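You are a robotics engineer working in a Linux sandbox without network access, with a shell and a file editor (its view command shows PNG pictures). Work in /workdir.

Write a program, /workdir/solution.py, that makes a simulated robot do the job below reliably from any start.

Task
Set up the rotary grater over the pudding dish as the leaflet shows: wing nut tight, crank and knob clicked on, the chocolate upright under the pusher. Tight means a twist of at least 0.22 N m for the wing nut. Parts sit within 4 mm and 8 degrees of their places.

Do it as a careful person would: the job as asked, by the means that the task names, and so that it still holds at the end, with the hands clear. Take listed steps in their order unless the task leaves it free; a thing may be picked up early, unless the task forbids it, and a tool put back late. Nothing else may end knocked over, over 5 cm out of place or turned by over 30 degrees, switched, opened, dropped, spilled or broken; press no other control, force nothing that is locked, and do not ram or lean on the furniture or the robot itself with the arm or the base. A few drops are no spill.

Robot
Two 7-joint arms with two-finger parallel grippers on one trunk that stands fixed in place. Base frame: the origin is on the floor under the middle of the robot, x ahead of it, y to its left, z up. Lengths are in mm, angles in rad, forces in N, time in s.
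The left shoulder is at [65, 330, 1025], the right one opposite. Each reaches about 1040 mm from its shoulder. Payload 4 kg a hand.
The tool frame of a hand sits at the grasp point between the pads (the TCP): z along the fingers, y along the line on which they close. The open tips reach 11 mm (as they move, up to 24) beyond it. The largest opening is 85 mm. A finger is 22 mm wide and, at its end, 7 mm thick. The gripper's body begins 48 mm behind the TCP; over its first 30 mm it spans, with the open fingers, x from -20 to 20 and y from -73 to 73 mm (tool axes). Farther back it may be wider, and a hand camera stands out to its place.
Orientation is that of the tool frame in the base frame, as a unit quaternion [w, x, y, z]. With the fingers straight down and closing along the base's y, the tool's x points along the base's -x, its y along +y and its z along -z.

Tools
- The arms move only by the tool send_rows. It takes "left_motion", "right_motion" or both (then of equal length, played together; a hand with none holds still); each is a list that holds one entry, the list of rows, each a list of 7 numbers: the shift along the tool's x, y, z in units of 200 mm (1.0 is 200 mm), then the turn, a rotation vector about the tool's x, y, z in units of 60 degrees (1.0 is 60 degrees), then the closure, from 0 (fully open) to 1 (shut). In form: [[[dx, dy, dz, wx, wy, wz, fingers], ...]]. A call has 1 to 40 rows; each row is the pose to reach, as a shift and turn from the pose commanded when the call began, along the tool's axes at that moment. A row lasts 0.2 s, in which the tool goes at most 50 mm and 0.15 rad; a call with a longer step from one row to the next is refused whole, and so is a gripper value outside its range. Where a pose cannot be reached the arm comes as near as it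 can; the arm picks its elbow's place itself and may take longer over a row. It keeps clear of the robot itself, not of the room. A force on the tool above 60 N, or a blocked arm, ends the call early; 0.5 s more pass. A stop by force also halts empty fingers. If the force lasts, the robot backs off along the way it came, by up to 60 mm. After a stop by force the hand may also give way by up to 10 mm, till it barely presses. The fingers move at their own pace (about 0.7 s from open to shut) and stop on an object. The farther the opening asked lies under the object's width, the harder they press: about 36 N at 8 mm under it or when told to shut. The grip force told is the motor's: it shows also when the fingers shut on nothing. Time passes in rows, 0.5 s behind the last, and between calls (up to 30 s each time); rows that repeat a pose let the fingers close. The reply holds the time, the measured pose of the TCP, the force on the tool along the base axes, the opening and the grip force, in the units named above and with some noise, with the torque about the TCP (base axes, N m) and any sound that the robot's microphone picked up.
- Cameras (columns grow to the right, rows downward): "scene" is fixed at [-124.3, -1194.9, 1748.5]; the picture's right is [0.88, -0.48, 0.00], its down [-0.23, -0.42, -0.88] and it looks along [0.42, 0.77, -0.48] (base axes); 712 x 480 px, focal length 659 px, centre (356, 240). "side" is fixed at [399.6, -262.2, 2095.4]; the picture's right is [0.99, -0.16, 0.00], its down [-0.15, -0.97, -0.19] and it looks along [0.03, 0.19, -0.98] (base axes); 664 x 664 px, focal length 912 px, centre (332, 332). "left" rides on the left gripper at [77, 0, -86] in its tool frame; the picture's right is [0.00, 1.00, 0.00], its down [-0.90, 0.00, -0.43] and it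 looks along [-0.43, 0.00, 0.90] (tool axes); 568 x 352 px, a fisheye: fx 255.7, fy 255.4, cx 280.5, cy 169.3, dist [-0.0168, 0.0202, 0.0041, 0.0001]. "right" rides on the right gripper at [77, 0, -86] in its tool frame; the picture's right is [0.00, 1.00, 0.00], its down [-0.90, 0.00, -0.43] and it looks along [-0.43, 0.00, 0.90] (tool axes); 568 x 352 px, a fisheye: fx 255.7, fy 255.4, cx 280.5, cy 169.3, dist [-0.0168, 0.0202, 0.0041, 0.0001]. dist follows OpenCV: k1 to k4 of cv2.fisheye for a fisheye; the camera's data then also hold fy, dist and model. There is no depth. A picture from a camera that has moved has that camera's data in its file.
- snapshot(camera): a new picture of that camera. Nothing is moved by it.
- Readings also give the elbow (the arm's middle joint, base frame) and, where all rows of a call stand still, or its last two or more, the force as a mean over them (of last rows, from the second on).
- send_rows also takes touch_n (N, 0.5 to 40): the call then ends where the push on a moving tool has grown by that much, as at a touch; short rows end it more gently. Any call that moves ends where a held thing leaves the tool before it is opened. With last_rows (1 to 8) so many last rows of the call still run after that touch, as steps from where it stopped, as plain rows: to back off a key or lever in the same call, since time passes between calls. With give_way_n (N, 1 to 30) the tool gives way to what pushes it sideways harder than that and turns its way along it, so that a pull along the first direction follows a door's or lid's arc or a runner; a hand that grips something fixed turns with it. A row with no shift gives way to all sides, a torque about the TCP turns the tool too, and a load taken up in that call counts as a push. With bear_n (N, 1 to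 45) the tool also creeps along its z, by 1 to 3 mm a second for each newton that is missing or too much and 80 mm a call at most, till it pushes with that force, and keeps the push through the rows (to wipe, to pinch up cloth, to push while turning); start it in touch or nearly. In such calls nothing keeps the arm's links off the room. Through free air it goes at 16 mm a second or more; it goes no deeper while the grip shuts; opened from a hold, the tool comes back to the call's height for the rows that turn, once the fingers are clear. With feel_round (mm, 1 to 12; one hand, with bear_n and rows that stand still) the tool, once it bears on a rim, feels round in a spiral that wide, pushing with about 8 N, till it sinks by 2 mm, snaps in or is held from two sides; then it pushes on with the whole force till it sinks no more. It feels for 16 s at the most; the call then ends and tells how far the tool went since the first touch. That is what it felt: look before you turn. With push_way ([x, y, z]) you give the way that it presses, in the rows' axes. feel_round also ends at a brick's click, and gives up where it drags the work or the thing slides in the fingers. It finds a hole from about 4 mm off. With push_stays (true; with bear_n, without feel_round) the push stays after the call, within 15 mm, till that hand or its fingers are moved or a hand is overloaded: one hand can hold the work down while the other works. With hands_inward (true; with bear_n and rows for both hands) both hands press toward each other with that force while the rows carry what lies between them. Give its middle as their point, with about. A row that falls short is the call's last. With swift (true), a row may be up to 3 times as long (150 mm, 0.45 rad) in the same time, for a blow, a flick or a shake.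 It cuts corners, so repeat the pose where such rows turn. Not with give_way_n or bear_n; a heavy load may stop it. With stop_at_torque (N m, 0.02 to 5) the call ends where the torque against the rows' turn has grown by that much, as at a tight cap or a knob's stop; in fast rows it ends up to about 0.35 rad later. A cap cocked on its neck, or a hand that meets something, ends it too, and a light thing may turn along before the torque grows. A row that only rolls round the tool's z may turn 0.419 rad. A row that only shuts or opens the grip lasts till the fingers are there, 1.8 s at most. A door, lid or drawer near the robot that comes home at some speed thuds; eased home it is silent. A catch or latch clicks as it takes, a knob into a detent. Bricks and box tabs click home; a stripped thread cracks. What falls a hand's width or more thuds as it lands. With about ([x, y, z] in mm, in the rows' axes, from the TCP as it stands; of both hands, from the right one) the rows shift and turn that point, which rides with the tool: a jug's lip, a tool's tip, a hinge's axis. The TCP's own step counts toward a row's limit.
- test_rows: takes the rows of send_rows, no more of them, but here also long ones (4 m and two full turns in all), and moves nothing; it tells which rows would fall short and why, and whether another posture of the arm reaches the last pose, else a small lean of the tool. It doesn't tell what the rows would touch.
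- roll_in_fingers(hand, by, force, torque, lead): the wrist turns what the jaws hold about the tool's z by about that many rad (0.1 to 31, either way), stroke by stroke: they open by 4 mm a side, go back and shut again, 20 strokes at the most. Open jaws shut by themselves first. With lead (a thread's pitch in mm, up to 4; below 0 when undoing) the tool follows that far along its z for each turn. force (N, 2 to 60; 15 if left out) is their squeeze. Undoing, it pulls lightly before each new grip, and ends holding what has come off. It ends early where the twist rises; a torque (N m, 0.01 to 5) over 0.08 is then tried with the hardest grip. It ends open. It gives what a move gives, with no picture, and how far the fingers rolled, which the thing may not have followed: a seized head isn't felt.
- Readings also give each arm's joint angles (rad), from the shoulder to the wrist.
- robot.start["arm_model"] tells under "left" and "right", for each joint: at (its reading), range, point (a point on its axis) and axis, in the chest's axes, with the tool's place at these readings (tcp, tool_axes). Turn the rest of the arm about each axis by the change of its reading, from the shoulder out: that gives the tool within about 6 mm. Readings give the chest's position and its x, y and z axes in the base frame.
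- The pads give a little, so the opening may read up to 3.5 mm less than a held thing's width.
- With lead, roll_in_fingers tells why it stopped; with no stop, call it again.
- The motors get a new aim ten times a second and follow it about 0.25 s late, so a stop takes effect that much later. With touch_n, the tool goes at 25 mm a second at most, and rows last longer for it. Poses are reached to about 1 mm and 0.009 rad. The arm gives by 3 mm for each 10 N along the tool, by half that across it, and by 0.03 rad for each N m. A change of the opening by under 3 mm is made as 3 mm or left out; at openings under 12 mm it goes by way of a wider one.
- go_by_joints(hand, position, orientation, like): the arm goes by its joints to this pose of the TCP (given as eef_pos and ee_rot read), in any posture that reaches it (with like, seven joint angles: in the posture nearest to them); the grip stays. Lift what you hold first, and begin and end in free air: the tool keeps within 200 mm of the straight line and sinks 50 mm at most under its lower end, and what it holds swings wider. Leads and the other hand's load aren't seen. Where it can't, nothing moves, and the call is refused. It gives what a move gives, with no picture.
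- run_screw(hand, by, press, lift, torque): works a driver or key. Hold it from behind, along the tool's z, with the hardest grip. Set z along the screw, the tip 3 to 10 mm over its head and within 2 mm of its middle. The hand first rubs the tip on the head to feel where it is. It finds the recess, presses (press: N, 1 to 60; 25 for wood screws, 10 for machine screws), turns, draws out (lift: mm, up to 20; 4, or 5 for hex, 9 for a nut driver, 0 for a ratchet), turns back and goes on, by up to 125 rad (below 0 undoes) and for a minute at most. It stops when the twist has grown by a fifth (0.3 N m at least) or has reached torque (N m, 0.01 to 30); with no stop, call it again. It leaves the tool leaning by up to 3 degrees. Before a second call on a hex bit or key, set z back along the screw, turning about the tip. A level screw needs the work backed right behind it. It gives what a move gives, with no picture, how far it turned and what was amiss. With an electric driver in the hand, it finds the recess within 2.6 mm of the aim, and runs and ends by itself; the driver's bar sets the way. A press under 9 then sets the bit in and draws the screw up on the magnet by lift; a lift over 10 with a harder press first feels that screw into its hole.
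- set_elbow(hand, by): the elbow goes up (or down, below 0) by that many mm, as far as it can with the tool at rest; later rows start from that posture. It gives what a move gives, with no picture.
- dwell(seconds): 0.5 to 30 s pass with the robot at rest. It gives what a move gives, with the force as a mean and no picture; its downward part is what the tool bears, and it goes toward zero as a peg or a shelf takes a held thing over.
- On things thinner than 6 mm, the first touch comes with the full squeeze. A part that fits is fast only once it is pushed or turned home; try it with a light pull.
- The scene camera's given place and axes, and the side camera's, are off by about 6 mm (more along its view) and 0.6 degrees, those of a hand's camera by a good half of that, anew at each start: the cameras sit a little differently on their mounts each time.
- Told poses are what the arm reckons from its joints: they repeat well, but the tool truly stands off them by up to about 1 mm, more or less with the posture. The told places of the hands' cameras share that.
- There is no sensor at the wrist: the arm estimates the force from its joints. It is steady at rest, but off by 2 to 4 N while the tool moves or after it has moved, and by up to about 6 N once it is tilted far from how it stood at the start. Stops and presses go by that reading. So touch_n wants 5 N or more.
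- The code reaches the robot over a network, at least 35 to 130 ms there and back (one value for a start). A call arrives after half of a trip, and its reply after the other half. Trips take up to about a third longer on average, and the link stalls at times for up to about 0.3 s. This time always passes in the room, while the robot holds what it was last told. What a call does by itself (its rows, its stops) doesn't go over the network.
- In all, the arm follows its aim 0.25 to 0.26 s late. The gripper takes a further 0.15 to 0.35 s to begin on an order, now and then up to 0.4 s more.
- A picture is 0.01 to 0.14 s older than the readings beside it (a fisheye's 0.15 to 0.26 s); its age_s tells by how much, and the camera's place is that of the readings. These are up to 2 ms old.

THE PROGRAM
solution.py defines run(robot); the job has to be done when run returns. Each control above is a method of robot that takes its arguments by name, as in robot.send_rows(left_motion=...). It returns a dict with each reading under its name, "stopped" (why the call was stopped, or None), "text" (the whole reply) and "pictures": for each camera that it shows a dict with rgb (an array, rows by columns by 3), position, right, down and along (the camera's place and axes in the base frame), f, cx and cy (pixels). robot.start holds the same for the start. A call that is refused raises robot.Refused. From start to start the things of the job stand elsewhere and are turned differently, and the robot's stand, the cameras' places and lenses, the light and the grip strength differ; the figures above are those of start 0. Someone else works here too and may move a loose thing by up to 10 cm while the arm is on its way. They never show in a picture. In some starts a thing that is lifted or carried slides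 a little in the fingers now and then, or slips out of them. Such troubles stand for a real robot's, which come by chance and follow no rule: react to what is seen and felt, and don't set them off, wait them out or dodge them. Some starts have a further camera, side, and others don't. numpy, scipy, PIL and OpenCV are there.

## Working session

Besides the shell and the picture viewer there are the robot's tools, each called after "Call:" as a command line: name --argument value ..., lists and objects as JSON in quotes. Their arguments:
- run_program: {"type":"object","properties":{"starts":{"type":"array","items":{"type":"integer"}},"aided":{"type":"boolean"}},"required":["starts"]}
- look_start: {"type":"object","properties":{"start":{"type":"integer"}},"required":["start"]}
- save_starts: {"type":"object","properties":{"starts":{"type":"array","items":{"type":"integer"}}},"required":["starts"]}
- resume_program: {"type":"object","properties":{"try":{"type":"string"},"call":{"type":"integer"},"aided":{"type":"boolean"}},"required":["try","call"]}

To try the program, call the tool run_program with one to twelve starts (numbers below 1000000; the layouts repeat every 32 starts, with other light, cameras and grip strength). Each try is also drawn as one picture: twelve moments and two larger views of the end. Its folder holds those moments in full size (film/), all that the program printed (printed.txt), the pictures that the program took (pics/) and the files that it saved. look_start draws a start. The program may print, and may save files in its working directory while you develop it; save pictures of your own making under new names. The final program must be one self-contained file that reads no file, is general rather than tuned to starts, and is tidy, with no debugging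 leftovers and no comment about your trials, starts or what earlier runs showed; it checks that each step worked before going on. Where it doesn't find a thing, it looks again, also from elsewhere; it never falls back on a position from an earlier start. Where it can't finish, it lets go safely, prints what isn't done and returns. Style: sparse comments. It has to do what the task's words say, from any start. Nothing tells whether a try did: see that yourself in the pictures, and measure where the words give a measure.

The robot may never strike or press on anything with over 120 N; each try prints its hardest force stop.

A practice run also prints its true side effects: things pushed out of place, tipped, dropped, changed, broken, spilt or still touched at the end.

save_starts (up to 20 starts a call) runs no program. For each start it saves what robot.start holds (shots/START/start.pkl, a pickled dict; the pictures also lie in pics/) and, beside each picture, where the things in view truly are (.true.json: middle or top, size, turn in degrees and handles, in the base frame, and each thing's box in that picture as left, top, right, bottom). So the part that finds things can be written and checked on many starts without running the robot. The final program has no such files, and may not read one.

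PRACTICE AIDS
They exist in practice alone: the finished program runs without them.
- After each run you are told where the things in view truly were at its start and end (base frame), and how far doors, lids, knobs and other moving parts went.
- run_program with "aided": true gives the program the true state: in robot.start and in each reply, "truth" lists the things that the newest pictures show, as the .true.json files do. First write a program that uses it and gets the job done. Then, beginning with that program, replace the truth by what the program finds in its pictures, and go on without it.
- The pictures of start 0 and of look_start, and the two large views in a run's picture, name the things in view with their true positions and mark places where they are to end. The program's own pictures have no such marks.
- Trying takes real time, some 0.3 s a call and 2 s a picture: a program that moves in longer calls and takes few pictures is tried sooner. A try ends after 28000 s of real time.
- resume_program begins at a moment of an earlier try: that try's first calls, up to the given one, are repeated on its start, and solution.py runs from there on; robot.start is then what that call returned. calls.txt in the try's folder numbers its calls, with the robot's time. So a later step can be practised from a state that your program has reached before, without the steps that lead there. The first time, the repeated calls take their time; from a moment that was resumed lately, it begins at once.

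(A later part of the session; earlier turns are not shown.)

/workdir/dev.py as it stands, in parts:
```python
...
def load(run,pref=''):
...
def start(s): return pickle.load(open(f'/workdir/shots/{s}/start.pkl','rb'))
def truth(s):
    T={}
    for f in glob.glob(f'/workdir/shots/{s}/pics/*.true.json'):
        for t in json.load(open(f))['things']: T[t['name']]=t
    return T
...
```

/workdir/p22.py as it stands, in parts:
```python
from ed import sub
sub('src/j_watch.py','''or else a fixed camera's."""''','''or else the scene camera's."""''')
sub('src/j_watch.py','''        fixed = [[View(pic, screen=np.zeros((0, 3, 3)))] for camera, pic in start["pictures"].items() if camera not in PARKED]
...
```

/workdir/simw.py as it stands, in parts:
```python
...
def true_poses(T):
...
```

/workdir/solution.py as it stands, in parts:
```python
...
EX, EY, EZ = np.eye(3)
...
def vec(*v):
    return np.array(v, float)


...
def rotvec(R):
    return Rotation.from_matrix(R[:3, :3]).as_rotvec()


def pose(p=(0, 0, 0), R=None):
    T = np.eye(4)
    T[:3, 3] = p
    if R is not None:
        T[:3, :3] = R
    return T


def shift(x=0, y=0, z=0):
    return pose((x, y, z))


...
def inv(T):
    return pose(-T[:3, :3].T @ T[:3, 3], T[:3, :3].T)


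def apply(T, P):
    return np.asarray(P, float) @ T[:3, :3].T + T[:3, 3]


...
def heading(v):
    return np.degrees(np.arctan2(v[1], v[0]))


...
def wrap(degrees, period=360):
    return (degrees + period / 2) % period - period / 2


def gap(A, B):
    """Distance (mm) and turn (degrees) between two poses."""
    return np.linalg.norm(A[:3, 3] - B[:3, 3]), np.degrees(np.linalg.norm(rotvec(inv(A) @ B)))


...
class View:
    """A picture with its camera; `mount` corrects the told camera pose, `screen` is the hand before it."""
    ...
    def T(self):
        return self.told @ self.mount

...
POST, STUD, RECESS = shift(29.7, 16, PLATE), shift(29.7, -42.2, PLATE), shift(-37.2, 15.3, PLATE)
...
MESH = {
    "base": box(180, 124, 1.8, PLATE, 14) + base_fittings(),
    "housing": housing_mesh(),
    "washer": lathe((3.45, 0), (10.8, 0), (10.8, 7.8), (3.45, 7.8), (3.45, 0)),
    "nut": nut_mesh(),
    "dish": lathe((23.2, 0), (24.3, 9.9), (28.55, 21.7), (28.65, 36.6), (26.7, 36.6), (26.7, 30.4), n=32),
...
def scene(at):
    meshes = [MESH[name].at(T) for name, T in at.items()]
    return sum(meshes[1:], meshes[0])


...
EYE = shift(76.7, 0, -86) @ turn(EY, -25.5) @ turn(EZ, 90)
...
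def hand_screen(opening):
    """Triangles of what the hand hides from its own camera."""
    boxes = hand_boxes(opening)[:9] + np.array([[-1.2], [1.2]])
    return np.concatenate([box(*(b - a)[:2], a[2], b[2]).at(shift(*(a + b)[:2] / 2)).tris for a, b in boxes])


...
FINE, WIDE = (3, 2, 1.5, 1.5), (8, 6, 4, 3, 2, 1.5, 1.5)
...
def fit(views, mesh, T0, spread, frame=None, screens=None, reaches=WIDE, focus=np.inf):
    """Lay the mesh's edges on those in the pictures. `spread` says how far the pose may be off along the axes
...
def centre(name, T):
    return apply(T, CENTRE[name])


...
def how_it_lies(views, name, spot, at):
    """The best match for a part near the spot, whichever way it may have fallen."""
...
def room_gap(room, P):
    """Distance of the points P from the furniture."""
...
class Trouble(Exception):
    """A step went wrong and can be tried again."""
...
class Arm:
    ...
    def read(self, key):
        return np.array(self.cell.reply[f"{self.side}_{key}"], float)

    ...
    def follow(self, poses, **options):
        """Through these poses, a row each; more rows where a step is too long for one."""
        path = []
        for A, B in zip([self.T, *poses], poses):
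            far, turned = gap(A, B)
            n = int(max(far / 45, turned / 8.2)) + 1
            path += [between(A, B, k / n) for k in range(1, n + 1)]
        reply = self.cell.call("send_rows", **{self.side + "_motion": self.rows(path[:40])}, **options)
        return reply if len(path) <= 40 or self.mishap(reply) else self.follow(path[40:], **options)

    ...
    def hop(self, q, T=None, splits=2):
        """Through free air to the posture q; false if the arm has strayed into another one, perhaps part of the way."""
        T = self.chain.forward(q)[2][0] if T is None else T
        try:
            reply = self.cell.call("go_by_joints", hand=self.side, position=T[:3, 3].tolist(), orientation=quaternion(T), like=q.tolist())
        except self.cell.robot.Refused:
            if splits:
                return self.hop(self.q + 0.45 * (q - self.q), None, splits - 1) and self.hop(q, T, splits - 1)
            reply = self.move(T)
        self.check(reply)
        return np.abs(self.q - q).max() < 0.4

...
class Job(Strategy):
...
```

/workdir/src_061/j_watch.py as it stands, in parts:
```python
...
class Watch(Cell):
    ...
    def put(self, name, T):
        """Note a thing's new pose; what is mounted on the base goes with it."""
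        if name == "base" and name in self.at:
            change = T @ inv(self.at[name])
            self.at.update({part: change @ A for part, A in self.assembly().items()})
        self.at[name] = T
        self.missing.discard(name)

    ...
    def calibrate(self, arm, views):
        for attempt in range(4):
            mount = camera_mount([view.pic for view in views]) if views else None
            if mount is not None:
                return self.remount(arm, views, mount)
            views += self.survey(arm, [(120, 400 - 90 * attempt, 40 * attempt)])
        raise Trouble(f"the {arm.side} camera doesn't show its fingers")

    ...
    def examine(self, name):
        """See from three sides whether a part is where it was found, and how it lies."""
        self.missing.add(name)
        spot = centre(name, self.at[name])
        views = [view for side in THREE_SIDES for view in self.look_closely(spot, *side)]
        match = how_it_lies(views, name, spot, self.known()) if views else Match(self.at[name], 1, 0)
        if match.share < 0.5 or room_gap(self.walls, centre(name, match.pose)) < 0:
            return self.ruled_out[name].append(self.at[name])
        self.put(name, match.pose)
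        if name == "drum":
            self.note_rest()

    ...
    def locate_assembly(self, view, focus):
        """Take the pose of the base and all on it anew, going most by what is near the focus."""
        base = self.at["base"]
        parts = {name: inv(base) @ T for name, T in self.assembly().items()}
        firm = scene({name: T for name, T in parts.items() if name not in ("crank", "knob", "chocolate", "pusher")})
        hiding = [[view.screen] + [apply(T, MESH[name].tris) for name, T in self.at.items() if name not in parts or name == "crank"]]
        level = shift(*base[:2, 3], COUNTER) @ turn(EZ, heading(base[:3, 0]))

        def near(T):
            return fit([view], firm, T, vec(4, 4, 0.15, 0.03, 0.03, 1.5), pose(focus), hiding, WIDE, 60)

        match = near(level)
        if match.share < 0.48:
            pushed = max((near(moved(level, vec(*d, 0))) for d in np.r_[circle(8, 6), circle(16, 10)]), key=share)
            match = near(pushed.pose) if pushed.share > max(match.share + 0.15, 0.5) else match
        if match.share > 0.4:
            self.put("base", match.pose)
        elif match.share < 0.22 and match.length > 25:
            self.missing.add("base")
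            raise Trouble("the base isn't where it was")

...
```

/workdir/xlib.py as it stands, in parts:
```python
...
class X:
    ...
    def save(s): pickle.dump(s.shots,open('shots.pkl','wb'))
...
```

```bash
cd /workdir; cat > v/fix142.py <<'EOF'
def sub(f,a,b):
    s=open(f).read(); assert s.count(a)==1,(f,a,s.count(a)); open(f,'w').write(s.replace(a,b))
sub('src/j_watch.py','''        if match.share > 0.4:
            self.put("base", match.pose)
''','''        if match.share < 0.6 and "housing" in self.loose:  # slid along a side, the base still shows that side's edges in place
            slid = max((near(match.pose @ shift(*d * way)) for d in range(-104, 105, 8) for way in (EX, EY)), key=share)
            if slid.share > max(match.share + 0.15, 0.5) and slid.length > 0.7 * match.length and gap(slid.pose, base)[0] > 12:
                self.put("base", slid.pose)
                raise Trouble("the base has been moved")
        if match.share > 0.4:
            self.put("base", match.pose)
''')
sub('src/j_watch.py','''        if match.share < 0.5 or room_gap(self.walls, centre(name, match.pose)) < 0:
''','''        if match.share < 0.5 or room_gap(self.walls, centre(name, match.pose)) < (-25 if match.share > 0.6 else 0):
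''')
EOF
./py v/fix142.py; ./mk.sh final; grep -n "^EX\|EX, EY" solution.py | head -3; sed -n '/^def share/,/^def nudge/p;/def put/,/def note_rest/p' solution.py
cat > v/b2.py <<'EOF'
from simw import *
import json, glob, sys, re
from PIL import Image
def pic(f):
    p=dict(json.load(open(f[:-4]+'.json'))); p['rgb']=np.array(Image.open(f).convert('RGB')); return p
class Fake:
    Refused=Exception
    def __init__(s,k): s.start=start(k)
for d in sys.argv[1:]:
    k=int(d.split('start')[1]); at=true_poses(truth(k%32)); B=at['base']
    if abs(wrap(heading(B[:3,0])+90))>30: continue
    n=0
    for f in sorted(glob.glob(d+'/pics/*_[lr]*.png'))[2:24]:
        p=pic(f); Tt=View(p).T@inv(EYE); post=(B@POST)[:3,3]
        if np.linalg.norm((Tt[:3,3]-post)[:2])<30 and 1020<Tt[2,3]<1110 and n<1:
            n+=1; v=View(p,np.eye(4),apply(Tt,hand_screen(36)))
            j=Job(Fake(k%32)); j.at=dict(at); j.at['housing']=B@POST@shift(z=45); j.missing=set()
            firm=scene({'base':np.eye(4)}); hiding=[[v.screen,apply(j.at['housing'],MESH['housing'].tris)]]
            near=lambda T: fit([v], firm, T, vec(4, 4, 0.15, 0.03, 0.03, 1.5), pose(post), hiding, WIDE, 60)
            m=near(B); alt=max((near(m.pose@shift(*d_*w)) for d_ in range(-104,105,8) if abs(d_)>20 for w in (EX,EY)),key=share)
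            try: j.locate_assembly(v,post+vec(0,0,18)); r='ok'
            except Trouble as e: r=str(e)
            print(k,f[-14:],round(m.share,2),round(m.length),'alt',round(alt.share,2),round(alt.length),r,(j.at['base'][:3,3]-B[:3,3]).round())
EOF
cat > v/c2.py <<'EOF'
from simw import *
import json
from PIL import Image
def pic(f):
    p=dict(json.load(open(f+'.json'))); p['rgb']=np.array(Image.open(f+'.png').convert('RGB')); return p
vs=[]
for n in ('385','391','401'):
    p=pic(f'runs/062_start149/pics/{n}_right'); Tt=View(p).T@inv(EYE); vs.append(View(p,np.eye(4),apply(Tt,hand_screen(85))))
at=true_poses(truth(21)); at.pop('crank')
m=how_it_lies(vs,'crank',vec(705,-138,909),{k:at[k] for k in('base','hopper','knob')}); print(m.share,centre('crank',m.pose),m.pose[2,:3].round(2))
EOF
export PYTHONPATH=/workdir:$PYTHONPATH; nproc; timeout 50 ./py v/c2.py > /tmp/c2.txt 2>&1 & ls -d runs/062_start* runs/059_start* | xargs -P 8 -n 3 timeout 50 ./py v/b2.py 2>&1 | tail -30; wait; cat /tmp/c2.txt
./py - <<'EOF'
from PIL import Image, ImageDraw
names=['473_right','481_right','494_right','501_right','511_left','524_left','531_left','535_left','570_right']
W,H=426,264; im=Image.new('RGB',(3*W,3*H))
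for i,n in enumerate(names):
    p=Image.open(f'runs/062_start139/pics/{n}.png').convert('RGB').resize((W,H)); ImageDraw.Draw(p).text((60,5),n,fill='yellow'); im.paste(p,(i%3*W,i//3*H))
im.save('m139.png')
EOF
sed -n '440,500p' runs/062_start139/calls.txt | sed 's/go_by_joints/J/;s/send_rows/R/;s/ s / /' | tr '\n' ';'
```

```text
12:EX, EY, EZ = np.eye(3)
737:    for axis, degrees in product((EX, EY, EZ), (90, 180, 270)):
1730:            slid = max((near(match.pose @ shift(*d * way)) for d in range(-104, 105, 8) for way in (EX, EY)), key=share)
def share(match):
    return match.share


def nudge(d):
    def put(self, name, T):
        """Note a thing's new pose; what is mounted on the base goes with it."""
        if name == "base" and name in self.at:
            change = T @ inv(self.at[name])
            self.at.update({part: change @ A for part, A in self.assembly().items()})
        self.at[name] = T
        self.missing.discard(name)

    def note_rest(self):
2
137 /082_right.png 0.82 25 alt 0.56 29 ok [ 1.  0. -0.]
138 /041_right.png 0.88 39 alt 0.61 34 ok [-2. -1. -0.]
133 /076_right.png 0.76 20 alt 0.47 24 ok [-2.  6.  0.]
134 s/112_left.png 0.79 24 alt 0.43 28 ok [ 1.  0. -0.]
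135 s/085_left.png 0.82 27 alt 0.53 30 ok [ 5. -1. -0.]
144 s/083_left.png 0.7 25 alt 0.51 32 ok [-1. -0. -0.]
145 /086_right.png 0.86 34 alt 0.59 31 ok [3. 3. 0.]
146 /065_right.png 0.85 32 alt 0.61 34 ok [-2.  3.  0.]
130 s/088_left.png 0.88 36 alt 0.43 7 ok [ 0. -1. -0.]
131 s/020_left.png 0.73 14 alt 0.35 20 ok [-1.  4.  0.]
132 s/078_left.png 0.87 34 alt 0.6 31 ok [ 2. -0.  0.]
147 /078_right.png 0.76 33 alt 0.56 30 ok [0. 2. 0.]
148 s/078_left.png 0.9 44 alt 0.56 7 ok [-3.  2. -0.]
149 /080_right.png 0.55 31 alt 0.35 34 ok [ 3. -0. -0.]
136 /082_right.png 0.87 36 alt 0.48 38 ok [ 0. -2. -0.]
139 /084_right.png 0.85 41 alt 0.52 49 ok [ 1.  3. -0.]
140 s/120_left.png 0.54 49 alt 0.43 64 ok [-2.  0. -0.]
126 /075_right.png 0.6 19 alt 0.37 21 ok [-7. -5. -0.]
128 /086_right.png 0.86 25 alt 0.54 29 ok [1. 0. 0.]
129 /176_right.png 0.55 43 alt 0.49 75 ok [ 3. -6. -0.]
141 /074_right.png 0.56 37 alt 0.31 53 ok [ 0. -5. -0.]
142 s/123_left.png 0.25 46 alt 0.71 66 the base has been moved [  8. -36.  -0.]
143 /091_right.png 0.61 10 alt 0.38 11 ok [3. 2. 0.]
0.479565442317641 [ 706.84 -140.42  909.13] [ 0. -0.  1.]
440 879.3 R;441 881.1 R;442 882.7 R;443 884.9 R;444 886.0 dwell;445 886.0 snapshot;446 889.0 J;447 891.0 J;448 892.2 R;449 893.6 J;450 897.5 J;451 901.2 J;452 903.3 J;453 904.3 R;454 905.4 dwell;455 905.4 snapshot;456 907.1 R;457 909.7 R;458 911.4 R;459 913.0 R;460 913.9 J;461 915.5 J;462 916.7 J;463 918.0 J;464 919.5 J;465 920.6 J;466 921.7 dwell;467 921.8 snapshot;468 923.0 R;469 927.4 R;470 929.0 R;471 930.5 R;472 932.8 R;473 933.8 dwell;474 933.9 snapshot;475 936.0 R;476 937.1 J;477 938.1 dwell;478 938.2 snapshot;479 939.6 R;480 940.7 dwell;481 940.8 snapshot;482 942.0 R;483 943.1 dwell;484 943.1 snapshot;485 944.4 R;486 945.5 dwell;487 945.5 snapshot;488 946.8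 R;489 947.9 dwell;490 948.0 snapshot;491 949.2 R;492 950.3 dwell;493 950.4 snapshot;494 951.6 R;495 952.7 dwell;496 952.8 snapshot;497 954.0 R;498 955.1 dwell;499 955.1 snapshot;500 956.4 R;
```

View /workdir/m139.png

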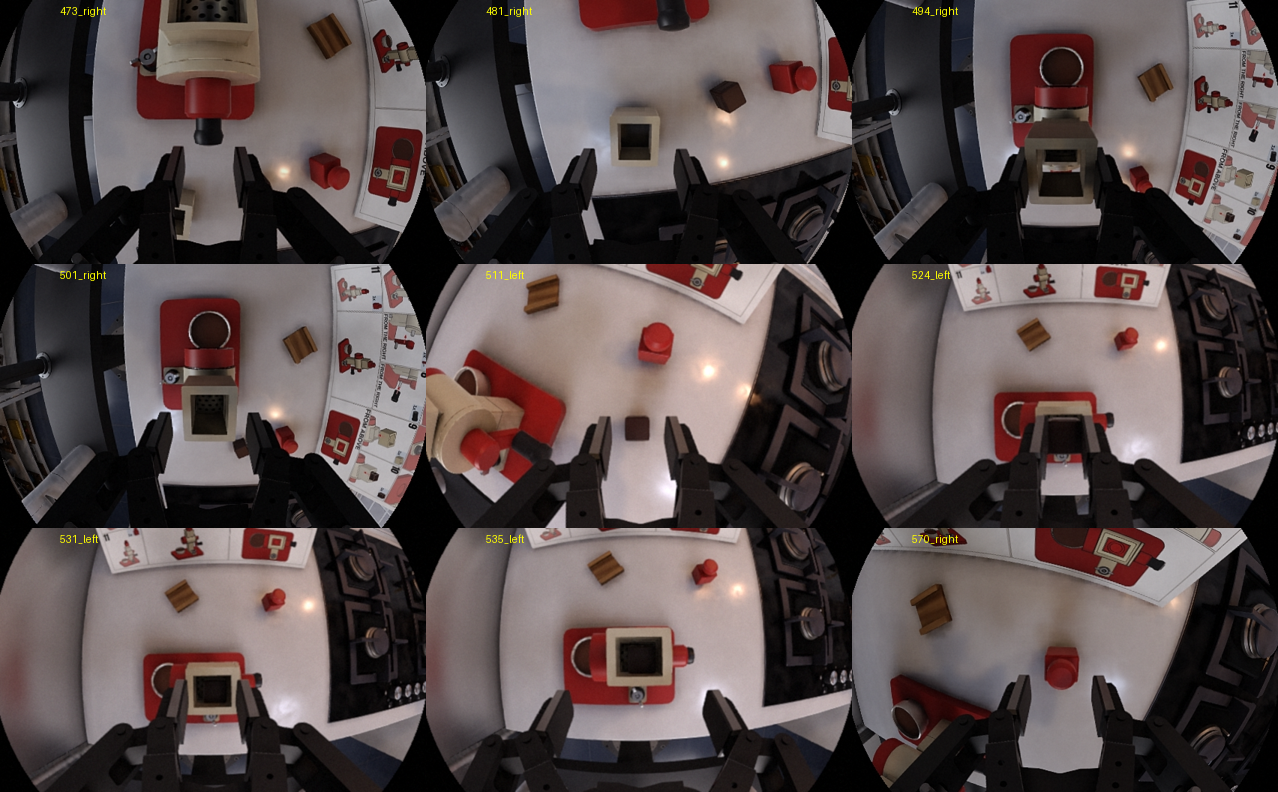

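```bash
cd /workdir; sed -i 's/if match.share < 0.6 and "housing" in self.loose:/if match.share < 0.7 and "housing" in self.loose:/' src/j_watch.py; ./mk.sh final; sed -n '/def calibrate/,/def find_counter/p;/^def camera_mount/,/^def camera_lean/p' solution.py
cat > v/c3.py <<'EOF'
from simw import *
import json
from PIL import Image
def pic(f):
    p=dict(json.load(open(f+'.json'))); p['rgb']=np.array(Image.open(f+'.png').convert('RGB')); return p
D='runs/062_start149/pics/'
def view(n,mount):
    p=pic(D+n+'_right'); Tt=View(p).T@inv(EYE); return View(p,mount,apply(Tt,hand_screen(85)))
class Fake:
    Refused=Exception
    def __init__(s,k): s.start=start(k)
j=Job(Fake(21)); at=true_poses(truth(21)); j.at=dict(at); j.missing=set()
vs=[view(n,np.eye(4)) for n in ('038','041','045','049','055','059')]
j.calibrate(j.right,vs); M=j.right.mount; print('mount',M[:3,3].round(1),np.degrees(rotvec(M)).round(2))
for ns in (('385','391','401'),('411','416','420'),('457','461','469')):
    m=how_it_lies([view(n,M) for n in ns],'crank',vec(705,-138,909),{k:at[k] for k in('base','hopper','knob')}); print(ns,round(m.share,2),centre('crank',m.pose).round(1),m.pose[2,:3].round(2),flush=True)
EOF
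PYTHONPATH=/workdir:$PYTHONPATH timeout 60 ./py v/c3.py 2>&1 | tail; sed -n '318,352p' runs/062_start139/calls.txt | sed 's/go_by_joints/J/;s/send_rows/R/;s/ s / /' | tr '\n' ';'
```

```text
def camera_mount(pictures):
    """How a hand's camera truly sits, from pictures of its open fingers; None if they don't show well."""
    views, mesh = [View(pic) for pic in pictures], finger_mesh()
    for view in views:
        view.told = EYE
    best, offsets = Match(None, 0, 0), product(range(-9, 10, 3), range(-9, 10, 3), range(-12, 13, 6))
    for offset in sorted(offsets, key=lambda offset: np.linalg.norm(offset * vec(1, 1, 0.7))):
        best = max(best, fit(views, mesh, shift(*offset), vec(5, 5, 5, 0.25, 0.25, 0.25)), key=share)
        if best.share > 0.9:
            break
    return inv(EYE) @ inv(best.pose) @ EYE if best.share > 0.75 else None


def camera_lean(views, at):
    def calibrate(self, arm, views):
        for attempt in range(4):
            mount = camera_mount([view.pic for view in views]) if views else None
            if mount is not None:
                return self.remount(arm, views, mount)
            views += self.survey(arm, [(120, 400 - 90 * attempt, 40 * attempt)])
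        raise Trouble(f"the {arm.side} camera doesn't show its fingers")

    def remount(self, arm, views, mount):
        arm.mount = mount
        for view in views:
            view.mount = mount

    def find_counter(self):
mount [-2.1  0.6 -5.5] [-0.05 -0.1  -0.02]
('385', '391', '401') 0.67 [ 704.8 -140.2  909.2] [ 0. -0.  1.]
('411', '416', '420') 0.48 [ 768.9 -111.5  909.2] [0. 0. 1.]
('457', '461', '469') 0.72 [ 705.6 -140.6  909.2] [ 0. -0.  1.]
318 682.3 J;319 684.6 J;320 685.9 J;321 688.1 J;322 690.3 J;323 692.6 J;324 695.0 J;325 696.6 J;326 697.5 J;327 698.9 R;328 702.4 J;329 705.8 J;330 706.8 R;331 707.8 dwell;332 707.9 snapshot;333 709.6 R;334 712.1 R;335 713.9 R;336 715.5 R;337 716.4 J;338 718.4 J;339 720.6 J;340 722.8 J;341 724.3 J;342 726.0 J;343 727.1 J;344 729.2 R;345 730.6 J;346 732.2 J;347 734.0 J;348 735.6 J;349 738.7 R;350 742.0 R;351 743.0 R;352 744.1 dwell;
```

```bash
cd /workdir; sed -i 's/(-25 if match.share > 0.6 else 0)/(-25 if match.share > 0.55 else 0)/' src/j_watch.py; ./mk.sh final; ./py -c "import ast;ast.parse(open('solution.py').read());print('ok')"; diff solution.py final_061.py; rm -rf src_063; cp -r src src_063; cp solution.py final_063.py
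```

```text
ok
1680c1680
<         if match.share < 0.5 or room_gap(self.walls, centre(name, match.pose)) < (-25 if match.share > 0.55 else 0):
---
>         if match.share < 0.5 or room_gap(self.walls, centre(name, match.pose)) < 0:
1729,1733d1728
<         if match.share < 0.7 and "housing" in self.loose:  # slid along a side, the base still shows that side's edges in place
<             slid = max((near(match.pose @ shift(*d * way)) for d in range(-104, 105, 8) for way in (EX, EY)), key=share)
<             if slid.share > max(match.share + 0.15, 0.5) and slid.length > 0.7 * match.length and gap(slid.pose, base)[0] > 12:
<                 self.put("base", slid.pose)
<                 raise Trouble("the base has been moved")
```

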